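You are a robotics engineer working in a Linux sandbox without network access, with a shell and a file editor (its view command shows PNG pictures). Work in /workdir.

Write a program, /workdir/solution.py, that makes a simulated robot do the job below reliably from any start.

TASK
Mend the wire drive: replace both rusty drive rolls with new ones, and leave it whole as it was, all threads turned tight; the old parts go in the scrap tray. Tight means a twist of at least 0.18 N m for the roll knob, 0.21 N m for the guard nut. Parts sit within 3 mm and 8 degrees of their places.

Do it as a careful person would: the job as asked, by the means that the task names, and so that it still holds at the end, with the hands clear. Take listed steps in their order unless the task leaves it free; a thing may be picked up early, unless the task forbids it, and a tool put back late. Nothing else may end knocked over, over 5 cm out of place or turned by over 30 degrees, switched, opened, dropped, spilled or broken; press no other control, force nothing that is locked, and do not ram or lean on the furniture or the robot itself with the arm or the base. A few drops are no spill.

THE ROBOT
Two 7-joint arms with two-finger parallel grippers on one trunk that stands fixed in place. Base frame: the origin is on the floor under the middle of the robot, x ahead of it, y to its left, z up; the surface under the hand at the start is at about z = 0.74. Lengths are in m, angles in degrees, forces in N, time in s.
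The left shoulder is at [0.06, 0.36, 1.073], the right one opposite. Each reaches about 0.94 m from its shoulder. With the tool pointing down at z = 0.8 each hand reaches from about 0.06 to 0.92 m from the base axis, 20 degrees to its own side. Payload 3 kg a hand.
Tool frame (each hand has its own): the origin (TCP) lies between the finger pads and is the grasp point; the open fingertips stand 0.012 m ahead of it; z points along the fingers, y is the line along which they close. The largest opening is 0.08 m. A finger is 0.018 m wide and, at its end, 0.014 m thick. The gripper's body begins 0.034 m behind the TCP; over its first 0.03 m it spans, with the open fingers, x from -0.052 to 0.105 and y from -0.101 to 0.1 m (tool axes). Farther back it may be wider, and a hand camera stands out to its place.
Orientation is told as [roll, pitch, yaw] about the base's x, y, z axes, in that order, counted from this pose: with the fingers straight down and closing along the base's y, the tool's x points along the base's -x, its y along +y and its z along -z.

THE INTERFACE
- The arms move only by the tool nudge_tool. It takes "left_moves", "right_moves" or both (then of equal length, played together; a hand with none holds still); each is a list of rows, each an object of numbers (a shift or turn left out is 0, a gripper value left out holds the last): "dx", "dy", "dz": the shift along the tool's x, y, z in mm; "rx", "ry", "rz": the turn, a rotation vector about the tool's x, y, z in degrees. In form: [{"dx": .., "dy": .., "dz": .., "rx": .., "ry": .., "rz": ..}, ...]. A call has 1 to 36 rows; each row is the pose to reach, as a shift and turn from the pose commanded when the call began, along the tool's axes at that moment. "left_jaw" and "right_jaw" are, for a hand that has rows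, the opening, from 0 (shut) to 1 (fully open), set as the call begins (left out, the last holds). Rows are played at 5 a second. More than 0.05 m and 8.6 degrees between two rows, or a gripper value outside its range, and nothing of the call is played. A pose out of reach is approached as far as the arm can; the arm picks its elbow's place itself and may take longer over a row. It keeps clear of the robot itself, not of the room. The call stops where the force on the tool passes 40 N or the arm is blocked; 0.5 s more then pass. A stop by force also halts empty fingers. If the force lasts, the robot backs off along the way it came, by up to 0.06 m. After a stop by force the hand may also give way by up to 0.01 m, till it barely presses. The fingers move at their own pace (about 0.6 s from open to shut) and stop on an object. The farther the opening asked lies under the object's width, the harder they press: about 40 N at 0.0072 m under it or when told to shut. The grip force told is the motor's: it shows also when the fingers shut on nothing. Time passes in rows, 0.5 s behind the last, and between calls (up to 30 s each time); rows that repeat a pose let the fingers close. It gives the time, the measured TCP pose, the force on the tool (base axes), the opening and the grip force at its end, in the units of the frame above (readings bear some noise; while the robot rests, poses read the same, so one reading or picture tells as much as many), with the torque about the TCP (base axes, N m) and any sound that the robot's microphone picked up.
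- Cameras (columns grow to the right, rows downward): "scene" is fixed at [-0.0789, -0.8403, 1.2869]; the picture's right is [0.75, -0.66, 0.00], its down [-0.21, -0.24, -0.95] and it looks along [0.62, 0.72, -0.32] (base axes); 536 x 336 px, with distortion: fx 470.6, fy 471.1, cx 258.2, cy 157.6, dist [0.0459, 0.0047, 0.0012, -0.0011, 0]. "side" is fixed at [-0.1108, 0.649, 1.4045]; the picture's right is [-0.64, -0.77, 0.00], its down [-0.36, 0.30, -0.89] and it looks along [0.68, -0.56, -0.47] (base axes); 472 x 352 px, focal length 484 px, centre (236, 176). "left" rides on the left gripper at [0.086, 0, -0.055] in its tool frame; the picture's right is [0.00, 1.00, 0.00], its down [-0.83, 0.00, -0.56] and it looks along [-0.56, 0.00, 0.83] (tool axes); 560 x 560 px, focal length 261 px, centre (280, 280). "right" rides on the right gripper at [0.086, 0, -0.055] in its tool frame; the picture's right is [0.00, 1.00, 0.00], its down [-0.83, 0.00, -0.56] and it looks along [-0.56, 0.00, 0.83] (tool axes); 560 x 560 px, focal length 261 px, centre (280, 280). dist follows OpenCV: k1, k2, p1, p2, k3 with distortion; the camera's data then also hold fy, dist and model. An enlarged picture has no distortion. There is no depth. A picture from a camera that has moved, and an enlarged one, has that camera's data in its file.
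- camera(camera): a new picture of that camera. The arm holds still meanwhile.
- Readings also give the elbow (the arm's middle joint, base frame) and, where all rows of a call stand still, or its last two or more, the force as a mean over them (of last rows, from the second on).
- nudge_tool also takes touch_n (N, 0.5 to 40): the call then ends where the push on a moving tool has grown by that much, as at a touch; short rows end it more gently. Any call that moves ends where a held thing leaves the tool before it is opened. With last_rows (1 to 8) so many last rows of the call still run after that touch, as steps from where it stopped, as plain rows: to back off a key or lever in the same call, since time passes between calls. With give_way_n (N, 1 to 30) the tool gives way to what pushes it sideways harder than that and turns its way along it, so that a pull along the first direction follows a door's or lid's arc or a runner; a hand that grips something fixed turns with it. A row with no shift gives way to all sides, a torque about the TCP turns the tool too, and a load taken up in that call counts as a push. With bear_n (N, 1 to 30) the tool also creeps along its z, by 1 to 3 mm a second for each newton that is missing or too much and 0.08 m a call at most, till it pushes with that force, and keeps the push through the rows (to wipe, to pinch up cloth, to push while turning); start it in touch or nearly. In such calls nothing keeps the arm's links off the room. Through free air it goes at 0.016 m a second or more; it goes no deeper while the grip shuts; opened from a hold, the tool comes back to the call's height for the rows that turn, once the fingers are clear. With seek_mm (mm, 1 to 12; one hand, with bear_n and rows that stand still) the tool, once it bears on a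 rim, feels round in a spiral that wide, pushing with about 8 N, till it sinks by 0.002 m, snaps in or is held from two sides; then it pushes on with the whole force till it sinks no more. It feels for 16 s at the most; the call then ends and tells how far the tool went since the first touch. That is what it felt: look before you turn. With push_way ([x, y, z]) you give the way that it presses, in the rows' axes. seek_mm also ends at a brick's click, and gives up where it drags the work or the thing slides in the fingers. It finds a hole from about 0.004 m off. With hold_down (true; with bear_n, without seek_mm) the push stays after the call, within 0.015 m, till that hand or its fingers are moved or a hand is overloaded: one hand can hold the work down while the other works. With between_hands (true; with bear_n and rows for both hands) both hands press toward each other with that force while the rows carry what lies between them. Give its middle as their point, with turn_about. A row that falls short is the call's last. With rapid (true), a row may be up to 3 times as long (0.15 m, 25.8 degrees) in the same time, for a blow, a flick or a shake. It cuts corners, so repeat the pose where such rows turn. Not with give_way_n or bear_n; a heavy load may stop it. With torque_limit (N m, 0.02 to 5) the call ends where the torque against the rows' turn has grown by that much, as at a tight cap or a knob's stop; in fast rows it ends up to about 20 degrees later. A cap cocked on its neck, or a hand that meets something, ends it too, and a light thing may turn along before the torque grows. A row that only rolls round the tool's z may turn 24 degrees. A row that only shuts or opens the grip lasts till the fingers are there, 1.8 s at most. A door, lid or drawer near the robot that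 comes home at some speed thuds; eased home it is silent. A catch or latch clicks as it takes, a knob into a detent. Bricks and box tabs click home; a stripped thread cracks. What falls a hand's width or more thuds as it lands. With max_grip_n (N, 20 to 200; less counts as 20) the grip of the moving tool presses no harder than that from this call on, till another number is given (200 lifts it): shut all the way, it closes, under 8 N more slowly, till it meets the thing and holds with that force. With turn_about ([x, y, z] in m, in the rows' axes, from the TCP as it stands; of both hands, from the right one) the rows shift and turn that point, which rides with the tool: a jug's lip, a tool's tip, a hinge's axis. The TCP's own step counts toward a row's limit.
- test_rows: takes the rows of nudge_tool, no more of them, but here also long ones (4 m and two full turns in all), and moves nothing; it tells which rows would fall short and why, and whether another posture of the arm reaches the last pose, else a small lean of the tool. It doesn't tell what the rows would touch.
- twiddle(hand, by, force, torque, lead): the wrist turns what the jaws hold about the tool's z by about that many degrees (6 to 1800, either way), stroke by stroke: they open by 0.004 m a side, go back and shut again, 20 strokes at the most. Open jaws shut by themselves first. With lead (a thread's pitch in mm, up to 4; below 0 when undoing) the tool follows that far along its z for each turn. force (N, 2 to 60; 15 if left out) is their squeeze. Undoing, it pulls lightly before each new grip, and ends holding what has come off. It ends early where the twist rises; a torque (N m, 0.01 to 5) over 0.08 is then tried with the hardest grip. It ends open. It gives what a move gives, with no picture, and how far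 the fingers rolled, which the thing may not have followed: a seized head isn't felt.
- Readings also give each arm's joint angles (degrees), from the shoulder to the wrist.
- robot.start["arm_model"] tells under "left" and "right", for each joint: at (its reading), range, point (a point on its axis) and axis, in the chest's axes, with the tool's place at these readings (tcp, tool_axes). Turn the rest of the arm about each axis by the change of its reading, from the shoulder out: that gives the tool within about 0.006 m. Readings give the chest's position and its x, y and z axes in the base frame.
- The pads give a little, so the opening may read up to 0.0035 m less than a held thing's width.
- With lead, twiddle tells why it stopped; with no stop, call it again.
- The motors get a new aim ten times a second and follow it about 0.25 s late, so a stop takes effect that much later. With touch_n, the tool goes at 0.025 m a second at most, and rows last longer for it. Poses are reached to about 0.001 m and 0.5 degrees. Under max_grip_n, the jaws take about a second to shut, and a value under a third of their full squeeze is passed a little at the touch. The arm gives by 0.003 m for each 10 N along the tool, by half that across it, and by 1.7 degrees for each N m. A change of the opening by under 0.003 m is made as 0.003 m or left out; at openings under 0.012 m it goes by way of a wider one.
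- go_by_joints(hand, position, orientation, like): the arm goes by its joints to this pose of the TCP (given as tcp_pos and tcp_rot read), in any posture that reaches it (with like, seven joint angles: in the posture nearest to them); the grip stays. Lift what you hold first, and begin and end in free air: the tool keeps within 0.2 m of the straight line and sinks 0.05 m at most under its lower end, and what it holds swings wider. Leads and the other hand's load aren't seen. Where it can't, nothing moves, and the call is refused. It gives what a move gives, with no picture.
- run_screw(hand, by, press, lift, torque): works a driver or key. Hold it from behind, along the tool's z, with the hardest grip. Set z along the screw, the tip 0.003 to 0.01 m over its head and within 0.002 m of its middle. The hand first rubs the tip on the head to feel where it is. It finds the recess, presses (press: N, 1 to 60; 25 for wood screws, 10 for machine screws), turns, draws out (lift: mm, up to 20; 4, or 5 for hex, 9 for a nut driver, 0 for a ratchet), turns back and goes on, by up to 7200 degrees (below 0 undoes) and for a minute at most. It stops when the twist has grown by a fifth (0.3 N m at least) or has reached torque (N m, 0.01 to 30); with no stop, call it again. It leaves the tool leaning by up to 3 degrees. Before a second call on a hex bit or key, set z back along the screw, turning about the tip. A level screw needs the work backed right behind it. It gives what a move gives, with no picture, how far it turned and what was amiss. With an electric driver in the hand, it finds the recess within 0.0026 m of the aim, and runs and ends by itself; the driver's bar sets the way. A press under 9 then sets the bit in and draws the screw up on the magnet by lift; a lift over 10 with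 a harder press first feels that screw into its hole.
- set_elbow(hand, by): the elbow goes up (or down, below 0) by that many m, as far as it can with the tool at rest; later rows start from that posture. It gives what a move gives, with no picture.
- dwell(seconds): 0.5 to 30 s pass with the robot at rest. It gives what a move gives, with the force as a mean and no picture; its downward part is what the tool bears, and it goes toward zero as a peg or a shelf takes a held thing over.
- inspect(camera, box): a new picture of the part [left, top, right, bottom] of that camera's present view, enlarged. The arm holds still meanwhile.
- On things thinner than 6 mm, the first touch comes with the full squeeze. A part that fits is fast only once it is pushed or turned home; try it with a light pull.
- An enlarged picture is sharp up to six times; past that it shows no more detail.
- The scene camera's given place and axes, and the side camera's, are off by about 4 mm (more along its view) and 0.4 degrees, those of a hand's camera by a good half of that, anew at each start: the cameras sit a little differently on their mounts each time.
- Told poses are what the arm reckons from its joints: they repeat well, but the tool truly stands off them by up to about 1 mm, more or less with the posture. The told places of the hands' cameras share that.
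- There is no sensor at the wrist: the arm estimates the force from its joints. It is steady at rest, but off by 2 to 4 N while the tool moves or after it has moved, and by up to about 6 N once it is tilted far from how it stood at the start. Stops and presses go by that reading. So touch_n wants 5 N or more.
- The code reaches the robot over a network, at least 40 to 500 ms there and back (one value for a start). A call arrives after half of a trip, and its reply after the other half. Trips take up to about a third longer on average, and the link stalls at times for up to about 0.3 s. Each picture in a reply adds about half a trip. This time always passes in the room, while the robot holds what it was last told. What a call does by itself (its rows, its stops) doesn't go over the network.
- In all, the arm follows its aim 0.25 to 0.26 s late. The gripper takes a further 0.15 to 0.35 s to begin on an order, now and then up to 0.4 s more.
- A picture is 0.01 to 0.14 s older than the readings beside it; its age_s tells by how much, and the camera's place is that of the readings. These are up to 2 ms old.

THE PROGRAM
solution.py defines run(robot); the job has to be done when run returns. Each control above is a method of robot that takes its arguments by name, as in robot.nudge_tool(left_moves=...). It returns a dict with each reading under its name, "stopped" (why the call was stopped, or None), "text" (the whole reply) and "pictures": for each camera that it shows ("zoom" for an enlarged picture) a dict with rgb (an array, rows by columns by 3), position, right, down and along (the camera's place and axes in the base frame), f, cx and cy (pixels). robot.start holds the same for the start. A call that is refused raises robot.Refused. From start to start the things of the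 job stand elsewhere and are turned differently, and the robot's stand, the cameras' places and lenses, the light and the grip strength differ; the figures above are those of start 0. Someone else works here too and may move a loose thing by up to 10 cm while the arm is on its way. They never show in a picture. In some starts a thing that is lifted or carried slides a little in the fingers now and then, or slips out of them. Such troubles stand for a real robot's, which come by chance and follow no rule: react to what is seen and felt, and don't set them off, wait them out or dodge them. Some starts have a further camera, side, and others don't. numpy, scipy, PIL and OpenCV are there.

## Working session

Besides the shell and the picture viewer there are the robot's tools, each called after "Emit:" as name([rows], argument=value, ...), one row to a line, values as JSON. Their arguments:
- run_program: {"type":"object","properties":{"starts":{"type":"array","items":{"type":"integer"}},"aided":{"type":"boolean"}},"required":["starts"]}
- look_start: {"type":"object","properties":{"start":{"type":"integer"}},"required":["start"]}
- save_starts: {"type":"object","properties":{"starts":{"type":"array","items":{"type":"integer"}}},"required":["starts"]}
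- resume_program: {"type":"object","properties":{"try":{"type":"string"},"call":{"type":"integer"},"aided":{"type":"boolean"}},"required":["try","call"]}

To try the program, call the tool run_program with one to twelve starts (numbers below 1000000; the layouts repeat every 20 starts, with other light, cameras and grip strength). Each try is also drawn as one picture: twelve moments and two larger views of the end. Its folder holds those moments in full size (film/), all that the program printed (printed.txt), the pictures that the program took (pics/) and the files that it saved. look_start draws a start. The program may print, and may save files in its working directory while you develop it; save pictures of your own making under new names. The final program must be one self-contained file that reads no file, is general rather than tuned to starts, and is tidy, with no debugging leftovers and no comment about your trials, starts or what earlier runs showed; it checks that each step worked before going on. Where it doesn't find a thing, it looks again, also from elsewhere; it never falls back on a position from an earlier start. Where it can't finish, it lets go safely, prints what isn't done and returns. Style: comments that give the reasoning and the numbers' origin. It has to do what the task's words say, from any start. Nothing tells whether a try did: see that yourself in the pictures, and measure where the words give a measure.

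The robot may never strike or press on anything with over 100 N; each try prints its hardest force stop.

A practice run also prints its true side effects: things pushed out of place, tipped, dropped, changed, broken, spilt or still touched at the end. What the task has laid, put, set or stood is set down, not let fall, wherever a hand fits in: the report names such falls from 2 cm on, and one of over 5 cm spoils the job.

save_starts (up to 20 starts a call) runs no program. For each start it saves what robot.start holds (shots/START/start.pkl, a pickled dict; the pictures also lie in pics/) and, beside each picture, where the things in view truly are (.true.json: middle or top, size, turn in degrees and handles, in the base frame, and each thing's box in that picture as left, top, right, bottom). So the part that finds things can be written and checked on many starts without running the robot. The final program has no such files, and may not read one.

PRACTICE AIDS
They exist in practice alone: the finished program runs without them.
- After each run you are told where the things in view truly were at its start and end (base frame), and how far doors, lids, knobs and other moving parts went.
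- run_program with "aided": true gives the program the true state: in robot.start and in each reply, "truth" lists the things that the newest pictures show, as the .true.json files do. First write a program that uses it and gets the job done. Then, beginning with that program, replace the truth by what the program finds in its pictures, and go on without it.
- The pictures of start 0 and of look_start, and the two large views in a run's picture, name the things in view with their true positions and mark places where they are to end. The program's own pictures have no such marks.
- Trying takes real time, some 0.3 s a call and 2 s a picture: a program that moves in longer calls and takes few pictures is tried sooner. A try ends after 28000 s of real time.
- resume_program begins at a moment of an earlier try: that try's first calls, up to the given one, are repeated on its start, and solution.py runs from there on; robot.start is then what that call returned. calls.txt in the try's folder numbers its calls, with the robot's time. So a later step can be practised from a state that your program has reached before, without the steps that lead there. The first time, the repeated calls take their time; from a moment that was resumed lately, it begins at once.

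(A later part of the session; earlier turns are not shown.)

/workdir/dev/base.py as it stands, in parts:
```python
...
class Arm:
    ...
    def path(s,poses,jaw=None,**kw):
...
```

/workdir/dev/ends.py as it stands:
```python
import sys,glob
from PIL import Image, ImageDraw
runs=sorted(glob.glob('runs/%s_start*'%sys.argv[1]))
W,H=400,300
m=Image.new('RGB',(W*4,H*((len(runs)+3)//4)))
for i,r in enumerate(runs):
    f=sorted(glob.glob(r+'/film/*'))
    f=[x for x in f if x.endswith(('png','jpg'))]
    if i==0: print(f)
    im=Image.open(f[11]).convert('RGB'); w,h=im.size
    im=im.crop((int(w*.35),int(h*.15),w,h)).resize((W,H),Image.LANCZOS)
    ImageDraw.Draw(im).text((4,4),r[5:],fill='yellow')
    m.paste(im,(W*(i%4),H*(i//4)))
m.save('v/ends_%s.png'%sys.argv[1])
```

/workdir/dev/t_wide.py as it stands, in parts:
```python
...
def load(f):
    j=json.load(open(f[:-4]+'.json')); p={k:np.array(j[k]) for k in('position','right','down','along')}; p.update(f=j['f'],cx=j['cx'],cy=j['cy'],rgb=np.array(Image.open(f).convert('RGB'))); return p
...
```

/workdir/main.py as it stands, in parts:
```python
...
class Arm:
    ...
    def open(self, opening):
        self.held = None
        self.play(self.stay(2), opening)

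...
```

View /workdir/v/ends_051.png

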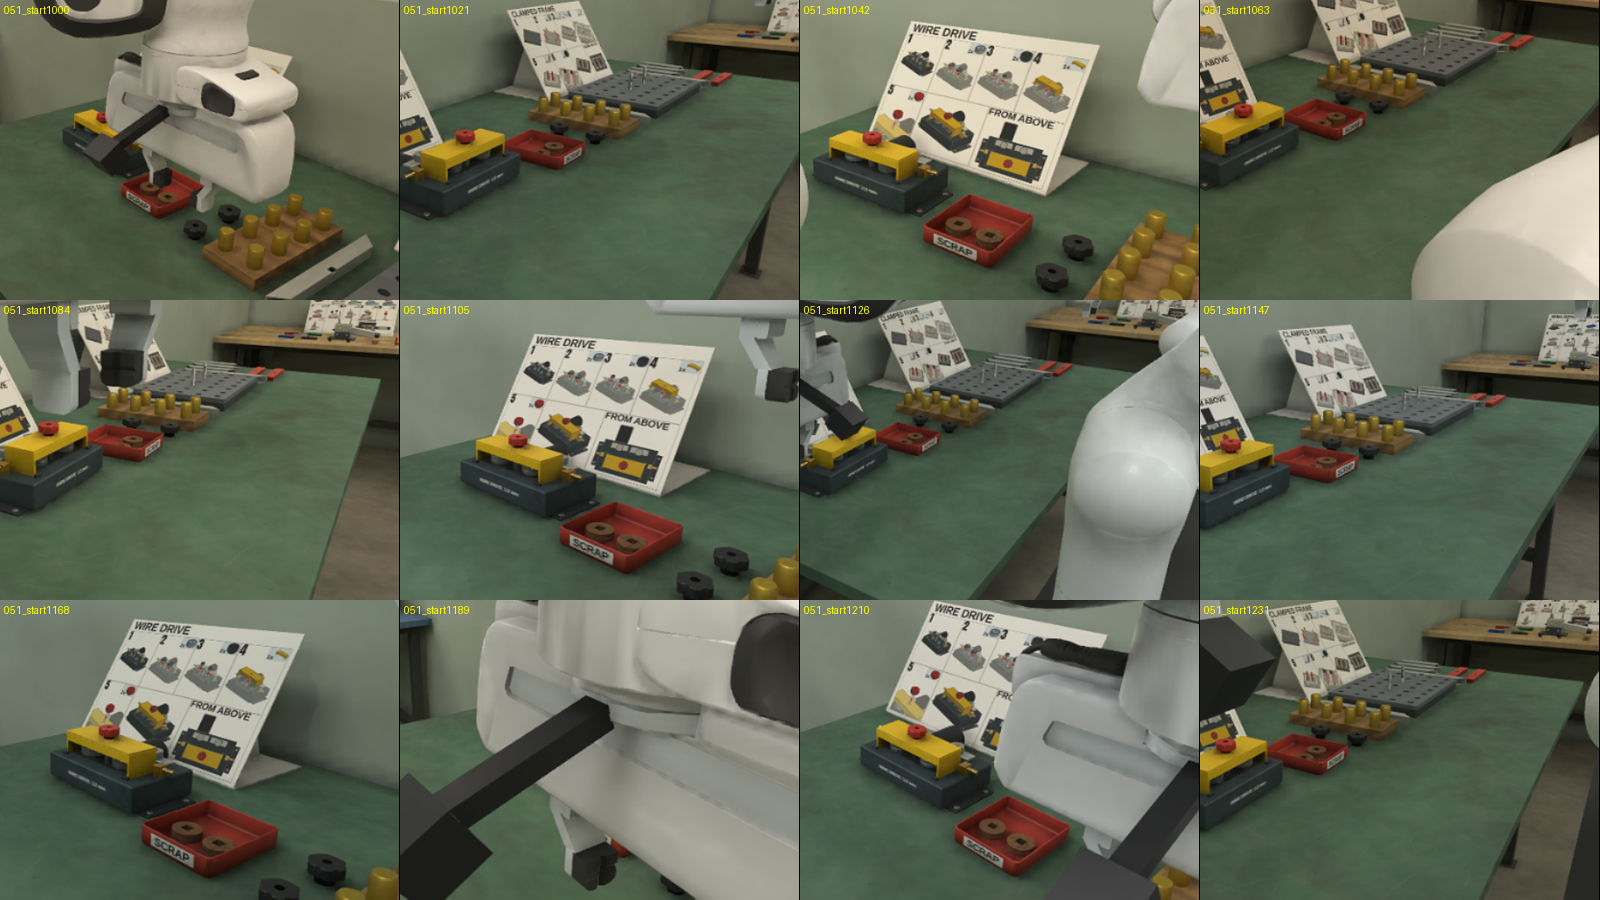

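Emit:
run_program(starts=[2012,2033,2054,2075,2096,2117,2138,2159,3415,3527,3749,3861])

```text
start 2012: the program ran to its end; ended at 1330 s after 589 calls; force stops 0; side effects: none; picture: runs/052_start2012/film.png
truly, at the start (base frame, m): new drive roll middle [0.586, -0.019, 0.747], turned -77.0 degrees; new drive roll middle [0.565, 0.148, 0.747], turned -77.0 degrees; roll guard middle [0.766, -0.005, 0.812], turned -90.0 degrees; guard nut middle [0.766, -0.005, 0.844], turned -90.0 degrees; rusty drive roll middle [0.766, 0.034, 0.803], turned -90.0 degrees; rusty drive roll middle [0.766, -0.044, 0.803], turned -90.0 degrees; scrap tray top [0.746, -0.23, 0.744], turned -90.0 degrees; star knob middle [0.696, -0.363, 0.753], turned -90.0 degrees; stop pin middle [0.688, -0.436, 0.775], turned -90.0 degrees; scrap tray middle [0.746, -0.23, 0.755], turned -90.0 degrees; stop pin middle [0.688, -0.494, 0.775], turned -90.0 degrees; stop pin middle [0.75, -0.436, 0.775], turned -90.0 degrees; star knob middle [0.786, -0.363, 0.753], turned -90.0 degrees; stop pin middle [0.75, -0.494, 0.775], turned -90.0 degrees; stop pin middle [0.812, -0.436, 0.775], turned -90.0 degrees
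truly, at the end (base frame, m): new drive roll middle [0.766, -0.044, 0.803], turned -90.0 degrees; new drive roll middle [0.766, 0.035, 0.803], turned -90.0 degrees; roll guard middle [0.766, -0.005, 0.812], turned 90.0 degrees; guard nut middle [0.766, -0.005, 0.844], turned -42.0 degrees; rusty drive roll middle [0.735, -0.255, 0.751], turned -85.0 degrees; rusty drive roll middle [0.735, -0.201, 0.751], turned -90.0 degrees; scrap tray top [0.746, -0.23, 0.744], turned -90.0 degrees; stop pin middle [0.688, -0.494, 0.775], turned -90.0 degrees
Done: find the parts
The guard nut came off the post after 6.2 turns.
Done: take off the guard nut
Done: take off the guard
The roll knob came off the left shaft after 6.3 turns.
Done: take off the left knob
Done: scrap the left rusty roll
The roll knob came off the right shaft after 6.3 turns.
Done: take off the right knob
Done: scrap the right rusty roll
Done: fit the right new roll
Done: fit the left new roll
Trying again, for the roll knob slipped out of the left hand.
The roll knob on the left shaft is tight: 0.40 N m.
Done: screw on the left knob
The roll knob on the right shaft is tight: 0.39 N m.
Done: screw on the right knob
Trying again, for the guard slipped out of the right hand.
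Done: put back the guard
The guard nut on the post is tight: 0.46 N m.
Done: screw on the guard nut
Done: check the scrap tray

start 2033: the program ran to its end; ended at 1060 s after 502 calls; force stops 0; side effects: none; picture: runs/052_start2033/film.png
truly, at the start (base frame, m): new drive roll middle [0.701, 0.138, 0.747], turned -50.0 degrees; new drive roll middle [0.623, 0.067, 0.747], turned 82.0 degrees; roll guard middle [0.716, -0.105, 0.812], turned -90.0 degrees; guard nut middle [0.716, -0.105, 0.844], turned -90.0 degrees; rusty drive roll middle [0.716, -0.066, 0.803], turned -90.0 degrees; rusty drive roll middle [0.716, -0.144, 0.803], turned -90.0 degrees; scrap tray top [0.696, -0.33, 0.744], turned -90.0 degrees; scrap tray middle [0.696, -0.33, 0.755], turned -90.0 degrees; star knob middle [0.646, -0.463, 0.753], turned -90.0 degrees; stop pin middle [0.638, -0.536, 0.775], turned -90.0 degrees; star knob middle [0.736, -0.463, 0.753], turned -90.0 degrees; stop pin middle [0.7, -0.536, 0.775], turned -90.0 degrees
truly, at the end (base frame, m): new drive roll middle [0.716, -0.066, 0.803], turned -91.0 degrees; new drive roll middle [0.716, -0.144, 0.803], turned 179.0 degrees; roll guard middle [0.716, -0.104, 0.812], turned -90.0 degrees; guard nut middle [0.716, -0.105, 0.844], turned -33.0 degrees; rusty drive roll middle [0.686, -0.354, 0.751], turned -90.0 degrees; rusty drive roll middle [0.685, -0.304, 0.751], turned -95.0 degrees; scrap tray top [0.696, -0.33, 0.744], turned -90.0 degrees; stop pin middle [0.638, -0.594, 0.775], turned -90.0 degrees; stop pin middle [0.638, -0.536, 0.775], turned -90.0 degrees; star knob middle [0.646, -0.463, 0.753], turned -90.0 degrees; stop pin middle [0.7, -0.594, 0.775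], turned -90.0 degrees; stop pin middle [0.7, -0.536, 0.775], turned -90.0 degrees
Done: find the parts
The guard nut came off the post after 6.2 turns.
Trying again, for the guard nut slipped out of the right hand.
Done: take off the guard nut
Done: take off the guard
The roll knob came off the left shaft after 6.3 turns.
Done: take off the left knob
Done: scrap the left rusty roll
The roll knob came off the right shaft after 6.3 turns.
Done: take off the right knob
Done: scrap the right rusty roll
Done: fit the right new roll
Done: fit the left new roll
The roll knob on the left shaft is tight: 0.40 N m.
Done: screw on the left knob
The roll knob on the right shaft is tight: 0.44 N m.
Done: screw on the right knob
Done: put back the guard
The guard nut on the post is tight: 0.44 N m.
Done: screw on the guard nut
Done: check the scrap tray

start 2054: the program ran to its end; ended at 1022 s after 509 calls; force stops 0; side effects: none; picture: runs/052_start2054/film.png
truly, at the start (base frame, m): new drive roll middle [0.712, 0.2, 0.747], turned -143.0 degrees; new drive roll middle [0.544, 0.084, 0.747], turned -3.0 degrees; roll guard middle [0.666, -0.005, 0.812], turned -90.0 degrees; guard nut middle [0.666, -0.005, 0.844], turned -90.0 degrees; rusty drive roll middle [0.666, 0.034, 0.803], turned -90.0 degrees; rusty drive roll middle [0.666, -0.044, 0.803], turned -90.0 degrees; scrap tray top [0.646, -0.23, 0.744], turned -90.0 degrees; scrap tray middle [0.646, -0.23, 0.755], turned -90.0 degrees; star knob middle [0.596, -0.363, 0.753], turned -90.0 degrees; stop pin middle [0.588, -0.436, 0.775], turned -90.0 degrees; star knob middle [0.686, -0.363, 0.753], turned -90.0 degrees; stop pin middle [0.65, -0.436, 0.775], turned -90.0 degrees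; stop pin middle [0.712, -0.436, 0.775], turned -90.0 degrees; stop pin middle [0.588, -0.494, 0.775], turned -90.0 degrees; stop pin middle [0.65, -0.494, 0.775], turned -90.0 degrees; stop pin middle [0.774, -0.436, 0.775], turned -90.0 degrees
truly, at the end (base frame, m): new drive roll middle [0.666, 0.035, 0.803], turned -180.0 degrees; new drive roll middle [0.666, -0.044, 0.803], turned -90.0 degrees; roll guard middle [0.666, -0.005, 0.812], turned -90.0 degrees; guard nut middle [0.666, -0.005, 0.844], turned -50.0 degrees; rusty drive roll middle [0.635, -0.255, 0.751], turned -90.0 degrees; rusty drive roll middle [0.636, -0.203, 0.751], turned -90.0 degrees; scrap tray top [0.646, -0.23, 0.744], turned -90.0 degrees; stop pin middle [0.588, -0.494, 0.775], turned -90.0 degrees; stop pin middle [0.588, -0.436, 0.775], turned -90.0 degrees; stop pin middle [0.65, -0.494, 0.775], turned -90.0 degrees; stop pin middle [0.65, -0.436, 0.775], turned -90.0 degrees; star knob middle [0.596, -0.363, 0.753], turned -90.0 degrees
Done: find the parts
The guard nut came off the post after 6.2 turns.
Done: take off the guard nut
Done: take off the guard
The roll knob came off the left shaft after 6.3 turns.
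Done: take off the left knob
Done: scrap the left rusty roll
The roll knob came off the right shaft after 6.3 turns.
Done: take off the right knob
Done: scrap the right rusty roll
Done: fit the right new roll
Done: fit the left new roll
The roll knob on the left shaft is tight: 0.42 N m.
Done: screw on the left knob
The roll knob on the right shaft is tight: 0.40 N m.
Done: screw on the right knob
Done: put back the guard
The guard nut on the post is tight: 0.44 N m.
Done: screw on the guard nut
Done: check the scrap tray

start 2075: the program ran to its end; ended at 1076 s after 521 calls; force stops 0; side effects: none; picture: runs/052_start2075/film.png
truly, at the start (base frame, m): new drive roll middle [0.609, 0.141, 0.747], turned -108.0 degrees; new drive roll middle [0.775, 0.081, 0.747], turned -85.0 degrees; roll guard middle [0.666, -0.105, 0.812], turned -90.0 degrees; guard nut middle [0.666, -0.105, 0.844], turned -90.0 degrees; rusty drive roll middle [0.666, -0.066, 0.803], turned -90.0 degrees; rusty drive roll middle [0.666, -0.144, 0.803], turned -90.0 degrees; scrap tray top [0.532, -0.017, 0.744], turned 46.0 degrees; scrap tray middle [0.532, -0.017, 0.755], turned 46.0 degrees; star knob middle [0.596, -0.463, 0.753], turned -90.0 degrees; stop pin middle [0.588, -0.536, 0.775], turned -90.0 degrees; star knob middle [0.686, -0.463, 0.753], turned -90.0 degrees; stop pin middle [0.65, -0.536, 0.775], turned -90.0 degrees
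truly, at the end (base frame, m): new drive roll middle [0.666, -0.144, 0.803], turned -91.0 degrees; new drive roll middle [0.666, -0.066, 0.803], turned 180.0 degrees; roll guard middle [0.666, -0.105, 0.812], turned -90.0 degrees; guard nut middle [0.666, -0.105, 0.844], turned -50.0 degrees; rusty drive roll middle [0.507, -0.027, 0.751], turned -120.0 degrees; rusty drive roll middle [0.555, -0.036, 0.751], turned -54.0 degrees; scrap tray top [0.532, -0.017, 0.744], turned 46.0 degrees; stop pin middle [0.588, -0.594, 0.775], turned -90.0 degrees; stop pin middle [0.588, -0.536, 0.775], turned -90.0 degrees; star knob middle [0.596, -0.463, 0.753], turned -90.0 degrees; stop pin middle [0.65, -0.594, 0.775], turned -90.0 degrees; stop pin middle [0.65, -0.536, 0.775], turned -90.0 degrees
Done: find the parts
The guard nut came off the post after 6.2 turns.
Done: take off the guard nut
Done: take off the guard
The roll knob came off the left shaft after 6.3 turns.
Done: take off the left knob
Done: scrap the left rusty roll
The roll knob came off the right shaft after 6.3 turns.
Done: take off the right knob
Done: scrap the right rusty roll
Done: fit the right new roll
Done: fit the left new roll
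The roll knob on the left shaft is tight: 0.44 N m.
Done: screw on the left knob
The roll knob on the right shaft is tight: 0.43 N m.
Done: screw on the right knob
Done: put back the guard
The guard nut does not look straight in the fingers; taking a fresh grip.
The guard nut on the post is tight: 0.45 N m.
Done: screw on the guard nut
Done: check the scrap tray

start 2096: the program ran to its end; ended at 1018 s after 512 calls; force stops 0; side effects: none; picture: runs/052_start2096/film.png
truly, at the start (base frame, m): new drive roll middle [0.736, 0.132, 0.747], turned 66.0 degrees; new drive roll middle [0.638, 0.06, 0.747], turned 71.0 degrees; roll guard middle [0.766, -0.105, 0.812], turned -90.0 degrees; guard nut middle [0.766, -0.105, 0.844], turned -90.0 degrees; rusty drive roll middle [0.766, -0.066, 0.803], turned -90.0 degrees; rusty drive roll middle [0.766, -0.144, 0.803], turned -90.0 degrees; scrap tray top [0.746, -0.33, 0.744], turned -90.0 degrees; star knob middle [0.696, -0.463, 0.753], turned -90.0 degrees; stop pin middle [0.688, -0.536, 0.775], turned -90.0 degrees; scrap tray middle [0.746, -0.33, 0.755], turned -90.0 degrees; stop pin middle [0.688, -0.594, 0.775], turned -90.0 degrees; stop pin middle [0.75, -0.536, 0.775], turned -90.0 degrees; star knob middle [0.786, -0.463, 0.753], turned -90.0 degrees; stop pin middle [0.75, -0.594, 0.775], turned -90.0 degrees
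truly, at the end (base frame, m): new drive roll middle [0.766, -0.065, 0.803], turned 89.0 degrees; new drive roll middle [0.766, -0.144, 0.803], turned -1.0 degrees; roll guard middle [0.765, -0.104, 0.812], turned -90.0 degrees; guard nut middle [0.766, -0.105, 0.844], turned -42.0 degrees; rusty drive roll middle [0.734, -0.353, 0.751], turned -89.0 degrees; rusty drive roll middle [0.735, -0.301, 0.751], turned -89.0 degrees; scrap tray top [0.746, -0.33, 0.744], turned -90.0 degrees; stop pin middle [0.688, -0.594, 0.775], turned -90.0 degrees; stop pin middle [0.688, -0.536, 0.775], turned -90.0 degrees
Done: find the parts
The guard nut came off the post after 6.2 turns.
Done: take off the guard nut
Done: take off the guard
The roll knob came off the left shaft after 6.3 turns.
Done: take off the left knob
Done: scrap the left rusty roll
The roll knob came off the right shaft after 6.0 turns.
Done: take off the right knob
Done: scrap the right rusty roll
Done: fit the right new roll
Done: fit the left new roll
The roll knob on the left shaft is tight: 0.40 N m.
Done: screw on the left knob
The roll knob on the right shaft is tight: 0.43 N m.
Done: screw on the right knob
Done: put back the guard
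The guard nut on the post is tight: 0.43 N m.
Done: screw on the guard nut
Done: check the scrap tray

start 2117: the program ran to its end; ended at 924 s after 508 calls; force stops 0; side effects: none; picture: runs/052_start2117/film.png
truly, at the start (base frame, m): new drive roll middle [0.586, -0.087, 0.747], turned 123.0 degrees; new drive roll middle [0.623, 0.048, 0.747], turned 26.0 degrees; roll guard middle [0.716, -0.055, 0.812], turned -90.0 degrees; guard nut middle [0.716, -0.055, 0.844], turned -90.0 degrees; rusty drive roll middle [0.716, -0.016, 0.803], turned -90.0 degrees; rusty drive roll middle [0.716, -0.094, 0.803], turned -90.0 degrees; scrap tray top [0.696, -0.28, 0.744], turned -90.0 degrees; stop pin middle [0.638, -0.486, 0.775], turned -90.0 degrees; star knob middle [0.646, -0.413, 0.753], turned -90.0 degrees; stop pin middle [0.7, -0.486, 0.775], turned -90.0 degrees; stop pin middle [0.638, -0.544, 0.775], turned -90.0 degrees; scrap tray middle [0.696, -0.28, 0.755], turned -90.0 degrees; star knob middle [0.736, -0.413, 0.753], turned -90.0 degrees; stop pin middle [0.7, -0.544, 0.775], turned -90.0 degrees; stop pin middle [0.762, -0.486, 0.775], turned -90.0 degrees; stop pin middle [0.762, -0.544, 0.775], turned -90.0 degrees
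truly, at the end (base frame, m): new drive roll middle [0.716, -0.094, 0.803], turned 180.0 degrees; new drive roll middle [0.716, -0.015, 0.803], turned 89.0 degrees; roll guard middle [0.716, -0.054, 0.812], turned -90.0 degrees; guard nut middle [0.716, -0.055, 0.844], turned -55.0 degrees; rusty drive roll middle [0.685, -0.304, 0.751], turned -89.0 degrees; rusty drive roll middle [0.685, -0.251, 0.751], turned -90.0 degrees; scrap tray top [0.696, -0.28, 0.744], turned -90.0 degrees; stop pin middle [0.638, -0.544, 0.775], turned -90.0 degrees; stop pin middle [0.638, -0.486, 0.775], turned -90.0 degrees; stop pin middle [0.7, -0.544, 0.775], turned -90.0 degrees
Done: find the parts
The guard nut came off the post after 6.2 turns.
Done: take off the guard nut
Done: take off the guard
The roll knob came off the left shaft after 6.3 turns.
Done: take off the left knob
Done: scrap the left rusty roll
The roll knob came off the right shaft after 6.3 turns.
Done: take off the right knob
Done: scrap the right rusty roll
Done: fit the right new roll
Done: fit the left new roll
The roll knob on the left shaft is tight: 0.36 N m.
Done: screw on the left knob
The roll knob on the right shaft is tight: 0.44 N m.
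Done: screw on the right knob
Done: put back the guard
The guard nut on the post is tight: 0.42 N m.
Done: screw on the guard nut
Done: check the scrap tray

start 2138: the program ran to its end; ended at 1020 s after 564 calls; force stops 0; side effects: none; picture: runs/052_start2138/film.png
truly, at the start (base frame, m): new drive roll middle [0.538, 0.087, 0.747], turned 64.0 degrees; new drive roll middle [0.666, 0.343, 0.747], turned 37.0 degrees; roll guard middle [0.666, 0.095, 0.812], turned -90.0 degrees; guard nut middle [0.666, 0.095, 0.844], turned -90.0 degrees; rusty drive roll middle [0.666, 0.134, 0.803], turned -90.0 degrees; rusty drive roll middle [0.666, 0.056, 0.803], turned -90.0 degrees; scrap tray top [0.646, -0.13, 0.744], turned -90.0 degrees; stop pin middle [0.588, -0.336, 0.775], turned -90.0 degrees; stop pin middle [0.65, -0.336, 0.775], turned -90.0 degrees; star knob middle [0.596, -0.263, 0.753], turned -90.0 degrees; stop pin middle [0.588, -0.394, 0.775], turned -90.0 degrees; star knob middle [0.686, -0.263, 0.753], turned -90.0 degrees; stop pin middle [0.712, -0.336, 0.775], turned -90.0 degrees; stop pin middle [0.65, -0.394, 0.775], turned -90.0 degrees; scrap tray middle [0.646, -0.13, 0.755], turned -90.0 degrees; stop pin middle [0.712, -0.394, 0.775], turned -90.0 degrees
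truly, at the end (base frame, m): new drive roll middle [0.666, 0.056, 0.803], turned 0.0 degrees; new drive roll middle [0.666, 0.134, 0.803], turned 0.0 degrees; roll guard middle [0.666, 0.094, 0.812], turned -90.0 degrees; guard nut middle [0.666, 0.095, 0.844], turned -60.0 degrees; rusty drive roll middle [0.637, -0.158, 0.751], turned -90.0 degrees; rusty drive roll middle [0.637, -0.112, 0.751], turned -90.0 degrees; scrap tray top [0.646, -0.13, 0.744], turned -90.0 degrees; stop pin middle [0.588, -0.394, 0.775], turned -90.0 degrees; stop pin middle [0.588, -0.336, 0.775], turned -90.0 degrees
Done: find the parts
The guard nut came off the post after 6.2 turns.
Done: take off the guard nut
Done: take off the guard
The roll knob came off the left shaft after 6.3 turns.
Done: take off the left knob
Done: scrap the left rusty roll
The roll knob came off the right shaft after 6.3 turns.
Done: take off the right knob
Done: scrap the right rusty roll
Done: fit the right new roll
Done: fit the left new roll
The roll knob on the left shaft is tight: 0.42 N m.
Done: screw on the left knob
The roll knob on the right shaft is tight: 0.30 N m.
Done: screw on the right knob
Done: put back the guard
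The guard nut on the post is tight: 0.44 N m.
Done: screw on the guard nut
Done: check the scrap tray

start 2159: the program ran to its end; ended at 1199 s after 574 calls; force stops 0; side effects: none; picture: runs/052_start2159/film.png
truly, at the start (base frame, m): new drive roll middle [0.534, 0.172, 0.747], turned 120.0 degrees; new drive roll middle [0.678, 0.162, 0.747], turned 99.0 degrees; roll guard middle [0.666, -0.005, 0.812], turned -90.0 degrees; guard nut middle [0.666, -0.005, 0.844], turned -90.0 degrees; rusty drive roll middle [0.666, 0.034, 0.803], turned -90.0 degrees; rusty drive roll middle [0.666, -0.044, 0.803], turned -90.0 degrees; scrap tray top [0.646, -0.23, 0.744], turned -90.0 degrees; scrap tray middle [0.646, -0.23, 0.755], turned -90.0 degrees; star knob middle [0.596, -0.363, 0.753], turned -90.0 degrees; star knob middle [0.686, -0.363, 0.753], turned -90.0 degrees; stop pin middle [0.588, -0.436, 0.775], turned -90.0 degrees; stop pin middle [0.65, -0.436, 0.775], turned -90.0 degrees; stop pin middle [0.712, -0.436, 0.775], turned -90.0 degrees; stop pin middle [0.588, -0.494, 0.775], turned -90.0 degrees; stop pin middle [0.65, -0.494, 0.775], turned -90.0 degrees; stop pin middle [0.774, -0.436, 0.775], turned -90.0 degrees
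truly, at the end (base frame, m): new drive roll middle [0.666, 0.034, 0.803], turned 90.0 degrees; new drive roll middle [0.666, -0.044, 0.803], turned 89.0 degrees; roll guard middle [0.666, -0.005, 0.812], turned -90.0 degrees; guard nut middle [0.666, -0.005, 0.844], turned -41.0 degrees; rusty drive roll middle [0.685, -0.236, 0.751], turned -90.0 degrees; rusty drive roll middle [0.635, -0.202, 0.751], turned -90.0 degrees; scrap tray top [0.646, -0.23, 0.744], turned -90.0 degrees; stop pin middle [0.588, -0.494, 0.775], turned -90.0 degrees; stop pin middle [0.588, -0.436, 0.775], turned -90.0 degrees; stop pin middle [0.65, -0.494, 0.775], turned -90.0 degrees; stop pin middle [0.65, -0.436, 0.775], turned -90.0 degrees; star knob middle [0.596, -0.363, 0.753], turned -90.0 degrees
Done: find the parts
The guard nut came off the post after 6.2 turns.
Done: take off the guard nut
Done: take off the guard
The roll knob came off the left shaft after 6.3 turns.
Done: take off the left knob
Done: scrap the left rusty roll
The roll knob came off the right shaft after 6.3 turns.
Done: take off the right knob
Done: scrap the right rusty roll
Done: fit the right new roll
Trying again, for the new roll slipped out of the left hand.
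Done: fit the left new roll
The roll knob on the left shaft is tight: 0.41 N m.
Done: screw on the left knob
The roll knob on the right shaft is tight: 0.44 N m.
Done: screw on the right knob
Trying again, for the guard slipped out of the right hand.
Done: put back the guard
The guard nut on the post is tight: 0.47 N m.
Done: screw on the guard nut
Done: check the scrap tray

start 3415: the program ran to its end; ended at 1024 s after 480 calls; force stops 0; side effects: none; picture: runs/052_start3415/film.png
truly, at the start (base frame, m): new drive roll middle [0.609, 0.141, 0.747], turned -108.0 degrees; new drive roll middle [0.775, 0.081, 0.747], turned -85.0 degrees; roll guard middle [0.666, -0.105, 0.812], turned -90.0 degrees; guard nut middle [0.666, -0.105, 0.844], turned -90.0 degrees; rusty drive roll middle [0.666, -0.066, 0.803], turned -90.0 degrees; rusty drive roll middle [0.666, -0.144, 0.803], turned -90.0 degrees; scrap tray top [0.532, -0.017, 0.744], turned 46.0 degrees; scrap tray middle [0.532, -0.017, 0.755], turned 46.0 degrees; star knob middle [0.596, -0.463, 0.753], turned -90.0 degrees; stop pin middle [0.588, -0.536, 0.775], turned -90.0 degrees
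truly, at the end (base frame, m): new drive roll middle [0.666, -0.144, 0.803], turned -90.0 degrees; new drive roll middle [0.667, -0.066, 0.803], turned 180.0 degrees; roll guard middle [0.666, -0.105, 0.812], turned -90.0 degrees; guard nut middle [0.666, -0.105, 0.844], turned -41.0 degrees; rusty drive roll middle [0.513, -0.013, 0.751], turned -93.0 degrees; rusty drive roll middle [0.556, -0.035, 0.751], turned -63.0 degrees; scrap tray top [0.532, -0.017, 0.744], turned 46.0 degrees; stop pin middle [0.588, -0.594, 0.775], turned -90.0 degrees; stop pin middle [0.588, -0.536, 0.775], turned -90.0 degrees; star knob middle [0.596, -0.463, 0.753], turned -90.0 degrees; stop pin middle [0.65, -0.594, 0.775], turned -90.0 degrees; stop pin middle [0.65, -0.536, 0.775], turned -90.0 degrees
Done: find the parts
The guard nut came off the post after 6.2 turns.
Done: take off the guard nut
Done: take off the guard
The roll knob came off the left shaft after 6.3 turns.
Done: take off the left knob
Done: scrap the left rusty roll
The roll knob came off the right shaft after 6.3 turns.
Done: take off the right knob
Done: scrap the right rusty roll
Done: fit the right new roll
Done: fit the left new roll
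The roll knob on the left shaft is tight: 0.40 N m.
Done: screw on the left knob
The roll knob on the right shaft is tight: 0.39 N m.
Done: screw on the right knob
Done: put back the guard
The guard nut on the post is tight: 0.52 N m.
Done: screw on the guard nut
Done: check the scrap tray

start 3527: the program ran to its end; ended at 1006 s after 530 calls; force stops 0; side effects: none; picture: runs/052_start3527/film.png
truly, at the start (base frame, m): new drive roll middle [0.777, 0.15, 0.747], turned 8.0 degrees; new drive roll middle [0.692, 0.121, 0.747], turned -151.0 degrees; roll guard middle [0.766, -0.055, 0.812], turned -90.0 degrees; guard nut middle [0.766, -0.055, 0.844], turned -90.0 degrees; rusty drive roll middle [0.766, -0.016, 0.803], turned -90.0 degrees; rusty drive roll middle [0.766, -0.094, 0.803], turned -90.0 degrees; scrap tray top [0.746, -0.28, 0.744], turned -90.0 degrees; scrap tray middle [0.746, -0.28, 0.755], turned -90.0 degrees; star knob middle [0.696, -0.413, 0.753], turned -90.0 degrees; stop pin middle [0.688, -0.486, 0.775], turned -90.0 degrees
truly, at the end (base frame, m): new drive roll middle [0.766, -0.015, 0.803], turned -1.0 degrees; new drive roll middle [0.766, -0.093, 0.803], turned 180.0 degrees; roll guard middle [0.766, -0.055, 0.812], turned -90.0 degrees; guard nut middle [0.766, -0.055, 0.844], turned -39.0 degrees; rusty drive roll middle [0.734, -0.306, 0.751], turned -90.0 degrees; rusty drive roll middle [0.735, -0.254, 0.751], turned -90.0 degrees; scrap tray top [0.746, -0.28, 0.744], turned -90.0 degrees; stop pin middle [0.688, -0.544, 0.775], turned -90.0 degrees; stop pin middle [0.688, -0.486, 0.775], turned -90.0 degrees
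Done: find the parts
The guard nut came off the post after 6.2 turns.
Done: take off the guard nut
Done: take off the guard
The roll knob came off the left shaft after 6.3 turns.
Done: take off the left knob
Done: scrap the left rusty roll
The roll knob came off the right shaft after 6.3 turns.
Done: take off the right knob
Done: scrap the right rusty roll
Done: fit the right new roll
Done: fit the left new roll
The roll knob on the left shaft is tight: 0.41 N m.
Done: screw on the left knob
The roll knob on the right shaft is tight: 0.39 N m.
Done: screw on the right knob
Done: put back the guard
The guard nut on the post is tight: 0.45 N m.
Done: screw on the guard nut
Done: check the scrap tray

start 3749: the program ran to its end; ended at 995 s after 526 calls; force stops 0; side effects: none; picture: runs/052_start3749/film.png
truly, at the start (base frame, m): new drive roll middle [0.618, 0.184, 0.747], turned 31.0 degrees; new drive roll middle [0.814, 0.207, 0.747], turned 42.0 degrees; roll guard middle [0.766, -0.005, 0.812], turned -90.0 degrees; guard nut middle [0.766, -0.005, 0.844], turned -90.0 degrees; rusty drive roll middle [0.766, 0.034, 0.803], turned -90.0 degrees; rusty drive roll middle [0.766, -0.044, 0.803], turned -90.0 degrees; scrap tray top [0.746, -0.23, 0.744], turned -90.0 degrees; star knob middle [0.696, -0.363, 0.753], turned -90.0 degrees; stop pin middle [0.688, -0.436, 0.775], turned -90.0 degrees; scrap tray middle [0.746, -0.23, 0.755], turned -90.0 degrees; stop pin middle [0.75, -0.436, 0.775], turned -90.0 degrees; star knob middle [0.786, -0.363, 0.753], turned -90.0 degrees; stop pin middle [0.688, -0.494, 0.775], turned -90.0 degrees; stop pin middle [0.812, -0.436, 0.775], turned -90.0 degrees; stop pin middle [0.75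, -0.494, 0.775], turned -90.0 degrees; stop pin middle [0.812, -0.494, 0.775], turned -90.0 degrees
truly, at the end (base frame, m): new drive roll middle [0.766, -0.043, 0.803], turned 0.0 degrees; new drive roll middle [0.766, 0.034, 0.803], turned 0.0 degrees; roll guard middle [0.766, -0.005, 0.812], turned -90.0 degrees; guard nut middle [0.766, -0.005, 0.844], turned -47.0 degrees; rusty drive roll middle [0.736, -0.254, 0.751], turned -83.0 degrees; rusty drive roll middle [0.735, -0.203, 0.751], turned -90.0 degrees; scrap tray top [0.746, -0.23, 0.744], turned -90.0 degrees; stop pin middle [0.688, -0.494, 0.775], turned -90.0 degrees
Done: find the parts
The guard nut came off the post after 6.2 turns.
Done: take off the guard nut
Done: take off the guard
The roll knob came off the left shaft after 6.3 turns.
Done: take off the left knob
Done: scrap the left rusty roll
The roll knob came off the right shaft after 6.3 turns.
Done: take off the right knob
Done: scrap the right rusty roll
Done: fit the right new roll
Done: fit the left new roll
The roll knob on the left shaft is tight: 0.41 N m.
Done: screw on the left knob
The roll knob on the right shaft is tight: 0.37 N m.
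Done: screw on the right knob
Done: put back the guard
The guard nut on the post is tight: 0.49 N m.
Done: screw on the guard nut
Done: check the scrap tray

start 3861: the program ran to its end; ended at 1163 s after 499 calls; force stops 0; side effects: none; picture: runs/052_start3861/film.png
truly, at the start (base frame, m): new drive roll middle [0.598, 0.189, 0.747], turned 21.0 degrees; new drive roll middle [0.773, 0.145, 0.747], turned -171.0 degrees; roll guard middle [0.666, -0.005, 0.812], turned -90.0 degrees; guard nut middle [0.666, -0.005, 0.844], turned -90.0 degrees; scrap tray top [0.646, -0.23, 0.744], turned -90.0 degrees; stop pin middle [0.588, -0.436, 0.775], turned -90.0 degrees; stop pin middle [0.65, -0.436, 0.775], turned -90.0 degrees; star knob middle [0.596, -0.363, 0.753], turned -90.0 degrees; star knob middle [0.686, -0.363, 0.753], turned -90.0 degrees; stop pin middle [0.712, -0.436, 0.775], turned -90.0 degrees; stop pin middle [0.588, -0.494, 0.775], turned -90.0 degrees; stop pin middle [0.65, -0.494, 0.775], turned -90.0 degrees; scrap tray middle [0.646, -0.23, 0.755], turned -90.0 degrees; stop pin middle [0.712, -0.494, 0.775], turned -90.0 degrees; stop pin middle [0.774, -0.436, 0.775], turned -90.0 degrees; stop pin middle [0.774, -0.494, 0.775], turned -90.0 degrees
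truly, at the end (base frame, m): new drive roll middle [0.666, 0.035, 0.803], turned 0.0 degrees; new drive roll middle [0.666, -0.044, 0.803], turned -90.0 degrees; roll guard middle [0.666, -0.005, 0.812], turned -90.0 degrees; guard nut middle [0.666, -0.005, 0.844], turned -50.0 degrees; rusty drive roll middle [0.635, -0.255, 0.751], turned -89.0 degrees; rusty drive roll middle [0.635, -0.202, 0.751], turned -89.0 degrees; scrap tray top [0.646, -0.23, 0.744], turned -90.0 degrees; stop pin middle [0.588, -0.494, 0.775], turned -90.0 degrees; stop pin middle [0.588, -0.436, 0.775], turned -90.0 degrees; stop pin middle [0.65, -0.494, 0.775], turned -90.0 degrees; stop pin middle [0.65, -0.436, 0.775], turned -90.0 degrees; star knob middle [0.596, -0.363, 0.753], turned -90.0 degrees
Done: find the parts
The guard nut came off the post after 6.2 turns.
Done: take off the guard nut
Done: take off the guard
The roll knob came off the left shaft after 6.3 turns.
Done: take off the left knob
Done: scrap the left rusty roll
The roll knob came off the right shaft after 6.3 turns.
Done: take off the right knob
Done: scrap the right rusty roll
Done: fit the right new roll
Done: fit the left new roll
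The roll knob on the left shaft is tight: 0.44 N m.
Done: screw on the left knob
The roll knob on the right shaft is tight: 0.39 N m.
Done: screw on the right knob
Done: put back the guard
The guard nut on the post is tight: 0.43 N m.
Done: screw on the guard nut
Done: check the scrap tray
```

```bash
cd /workdir && cat runs/052_start2012/printed.txt | tail -8; tail -5 runs/052_start2012/calls.txt; ls runs/052_start2012/pics/*.png | tail -22 | xargs -n1 basename | tr '\n' ' '; python - <<'E'
import glob,cv2,numpy as np,os,json
fs=sorted((f for f in glob.glob('runs/052_start2012/pics/*.png') if '/000_' not in f),key=lambda f:int(os.path.basename(f).split('_')[0]))
sel=[fs[4],fs[9]]+fs[-13:]
ims=[]
for f in sel:
    im=cv2.resize(cv2.imread(f),(300,300),interpolation=cv2.INTER_AREA); j=json.load(open(f[:-4]+'.json'))
    a=np.degrees(np.arctan2(j['along'][1],j['along'][0]))
    cv2.putText(im,os.path.basename(f)[:-4]+' yaw %.0f'%a,(5,15),0,.5,(255,255,255)); ims.append(im)
cv2.imwrite('v/m.png',np.vstack([np.hstack(ims[i:i+5]) for i in range(0,15,5)]))
E
```

```text
Done: screw on the left knob
The roll knob on the right shaft is tight: 0.39 N m.
Done: screw on the right knob
Trying again, for the guard slipped out of the right hand.
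Done: put back the guard
The guard nut on the post is tight: 0.46 N m.
Done: screw on the guard nut
Done: check the scrap tray
585 1320.8 s camera
586 1322.3 s nudge_tool
587 1323.6 s nudge_tool
588 1325.0 s nudge_tool
589 1329.7 s nudge_tool
491_zoom.png 503_zoom.png 505_zoom.png 507_zoom.png 509_zoom.png 511_zoom.png 513_zoom.png 515_zoom.png 517_zoom.png 536_zoom.png 538_zoom.png 540_zoom.png 542_zoom.png 561_zoom.png 563_zoom.png 565_zoom.png 568_zoom.png 571_zoom.png 582_zoom.png 593_zoom.png 603_zoom.png 647_right.png 
```

View /workdir/v/m.png

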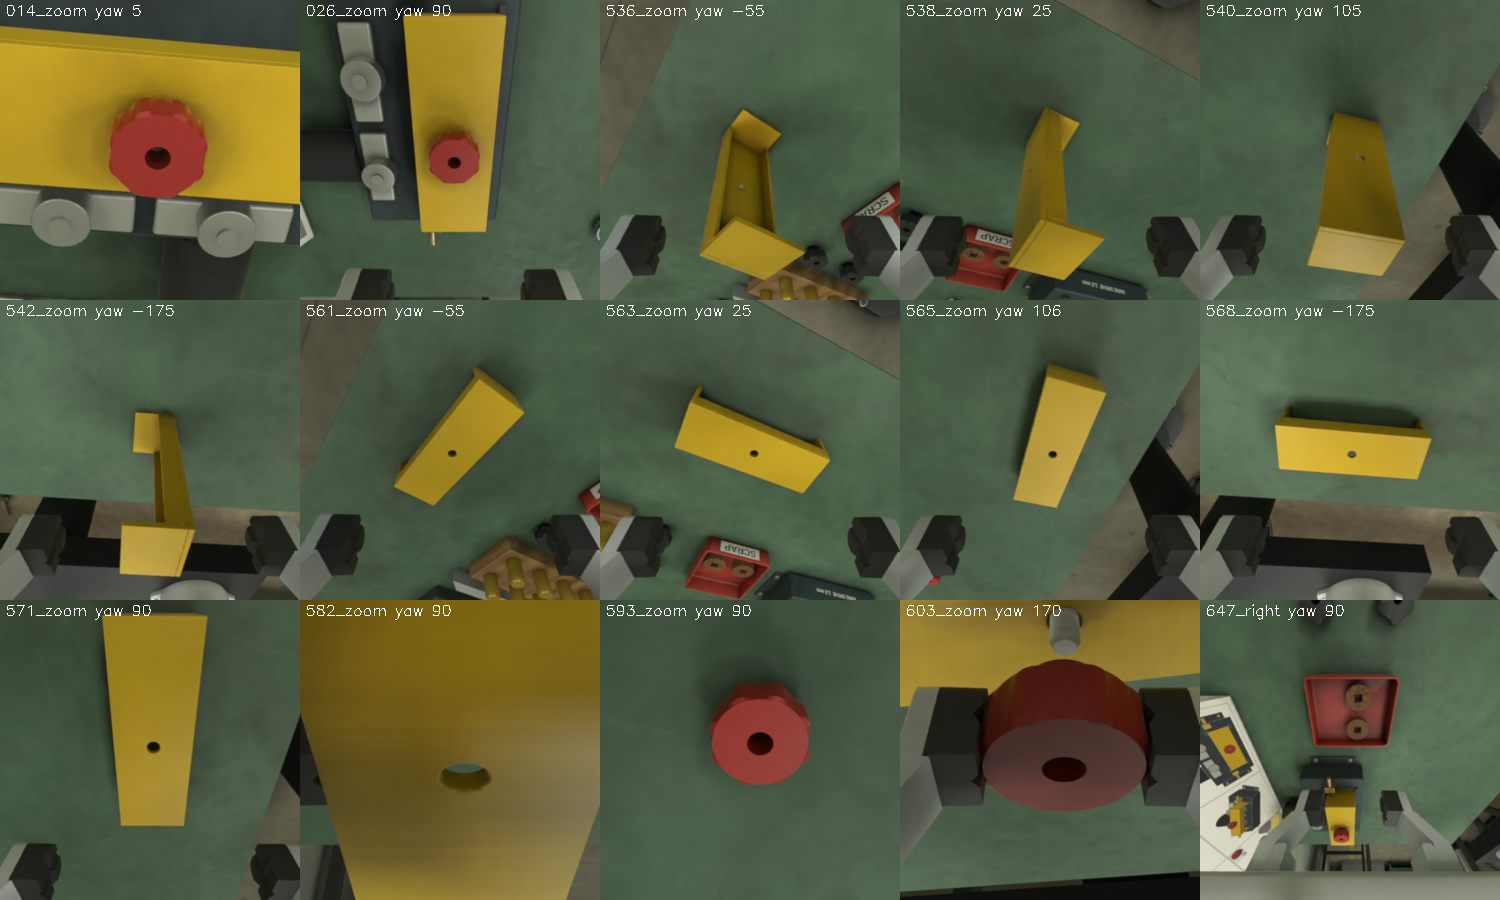

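```bash
cd /workdir && python dev/ends.py 052 >/dev/null; md5sum solution.py runs/05[12]_*/solution.py | awk '{print $1}' | sort | uniq -c; echo slips; grep -c "slipped out" runs/05[12]_*/printed.txt | grep -v ":0"; echo other; grep -h "Stopped\|Not done\|could not\|can't\|binds" runs/05[12]_*/printed.txt; for k in "roll knob" "guard nut"; do grep -h "$k on .* tight" runs/05[12]_*/printed.txt | grep -o "0\.[0-9]*" | sort -n | awk -v k="$k" 'NR==1{a=$1}{b=$1}END{print k,NR,a,b}'; done; grep -n -i "#.*\(trial\|earlier\|debug\|todo\|start [0-9]\)" solution.py
```

```text
     25 5688c82ab6f4f3b856e694da4c47a24d
slips
runs/051_start1021/printed.txt:1
runs/051_start1084/printed.txt:1
runs/051_start1147/printed.txt:1
runs/052_start2012/printed.txt:2
runs/052_start2033/printed.txt:1
runs/052_start2159/printed.txt:2
other
roll knob 48 0.30 0.44
guard nut 24 0.37 0.60
```

View /workdir/v/ends_052.png

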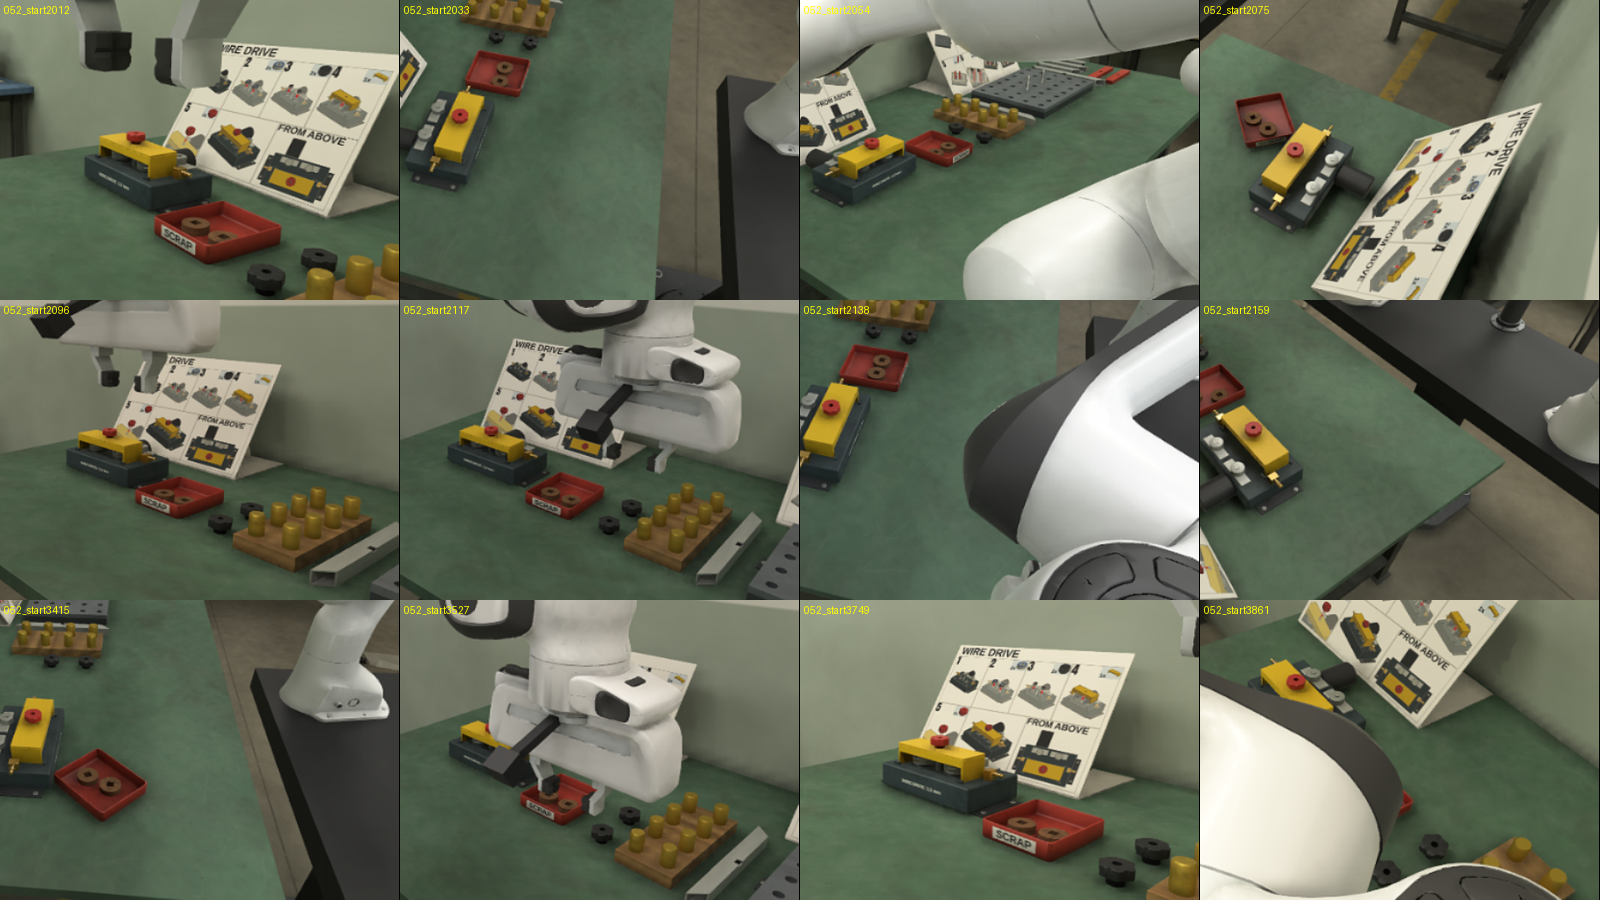

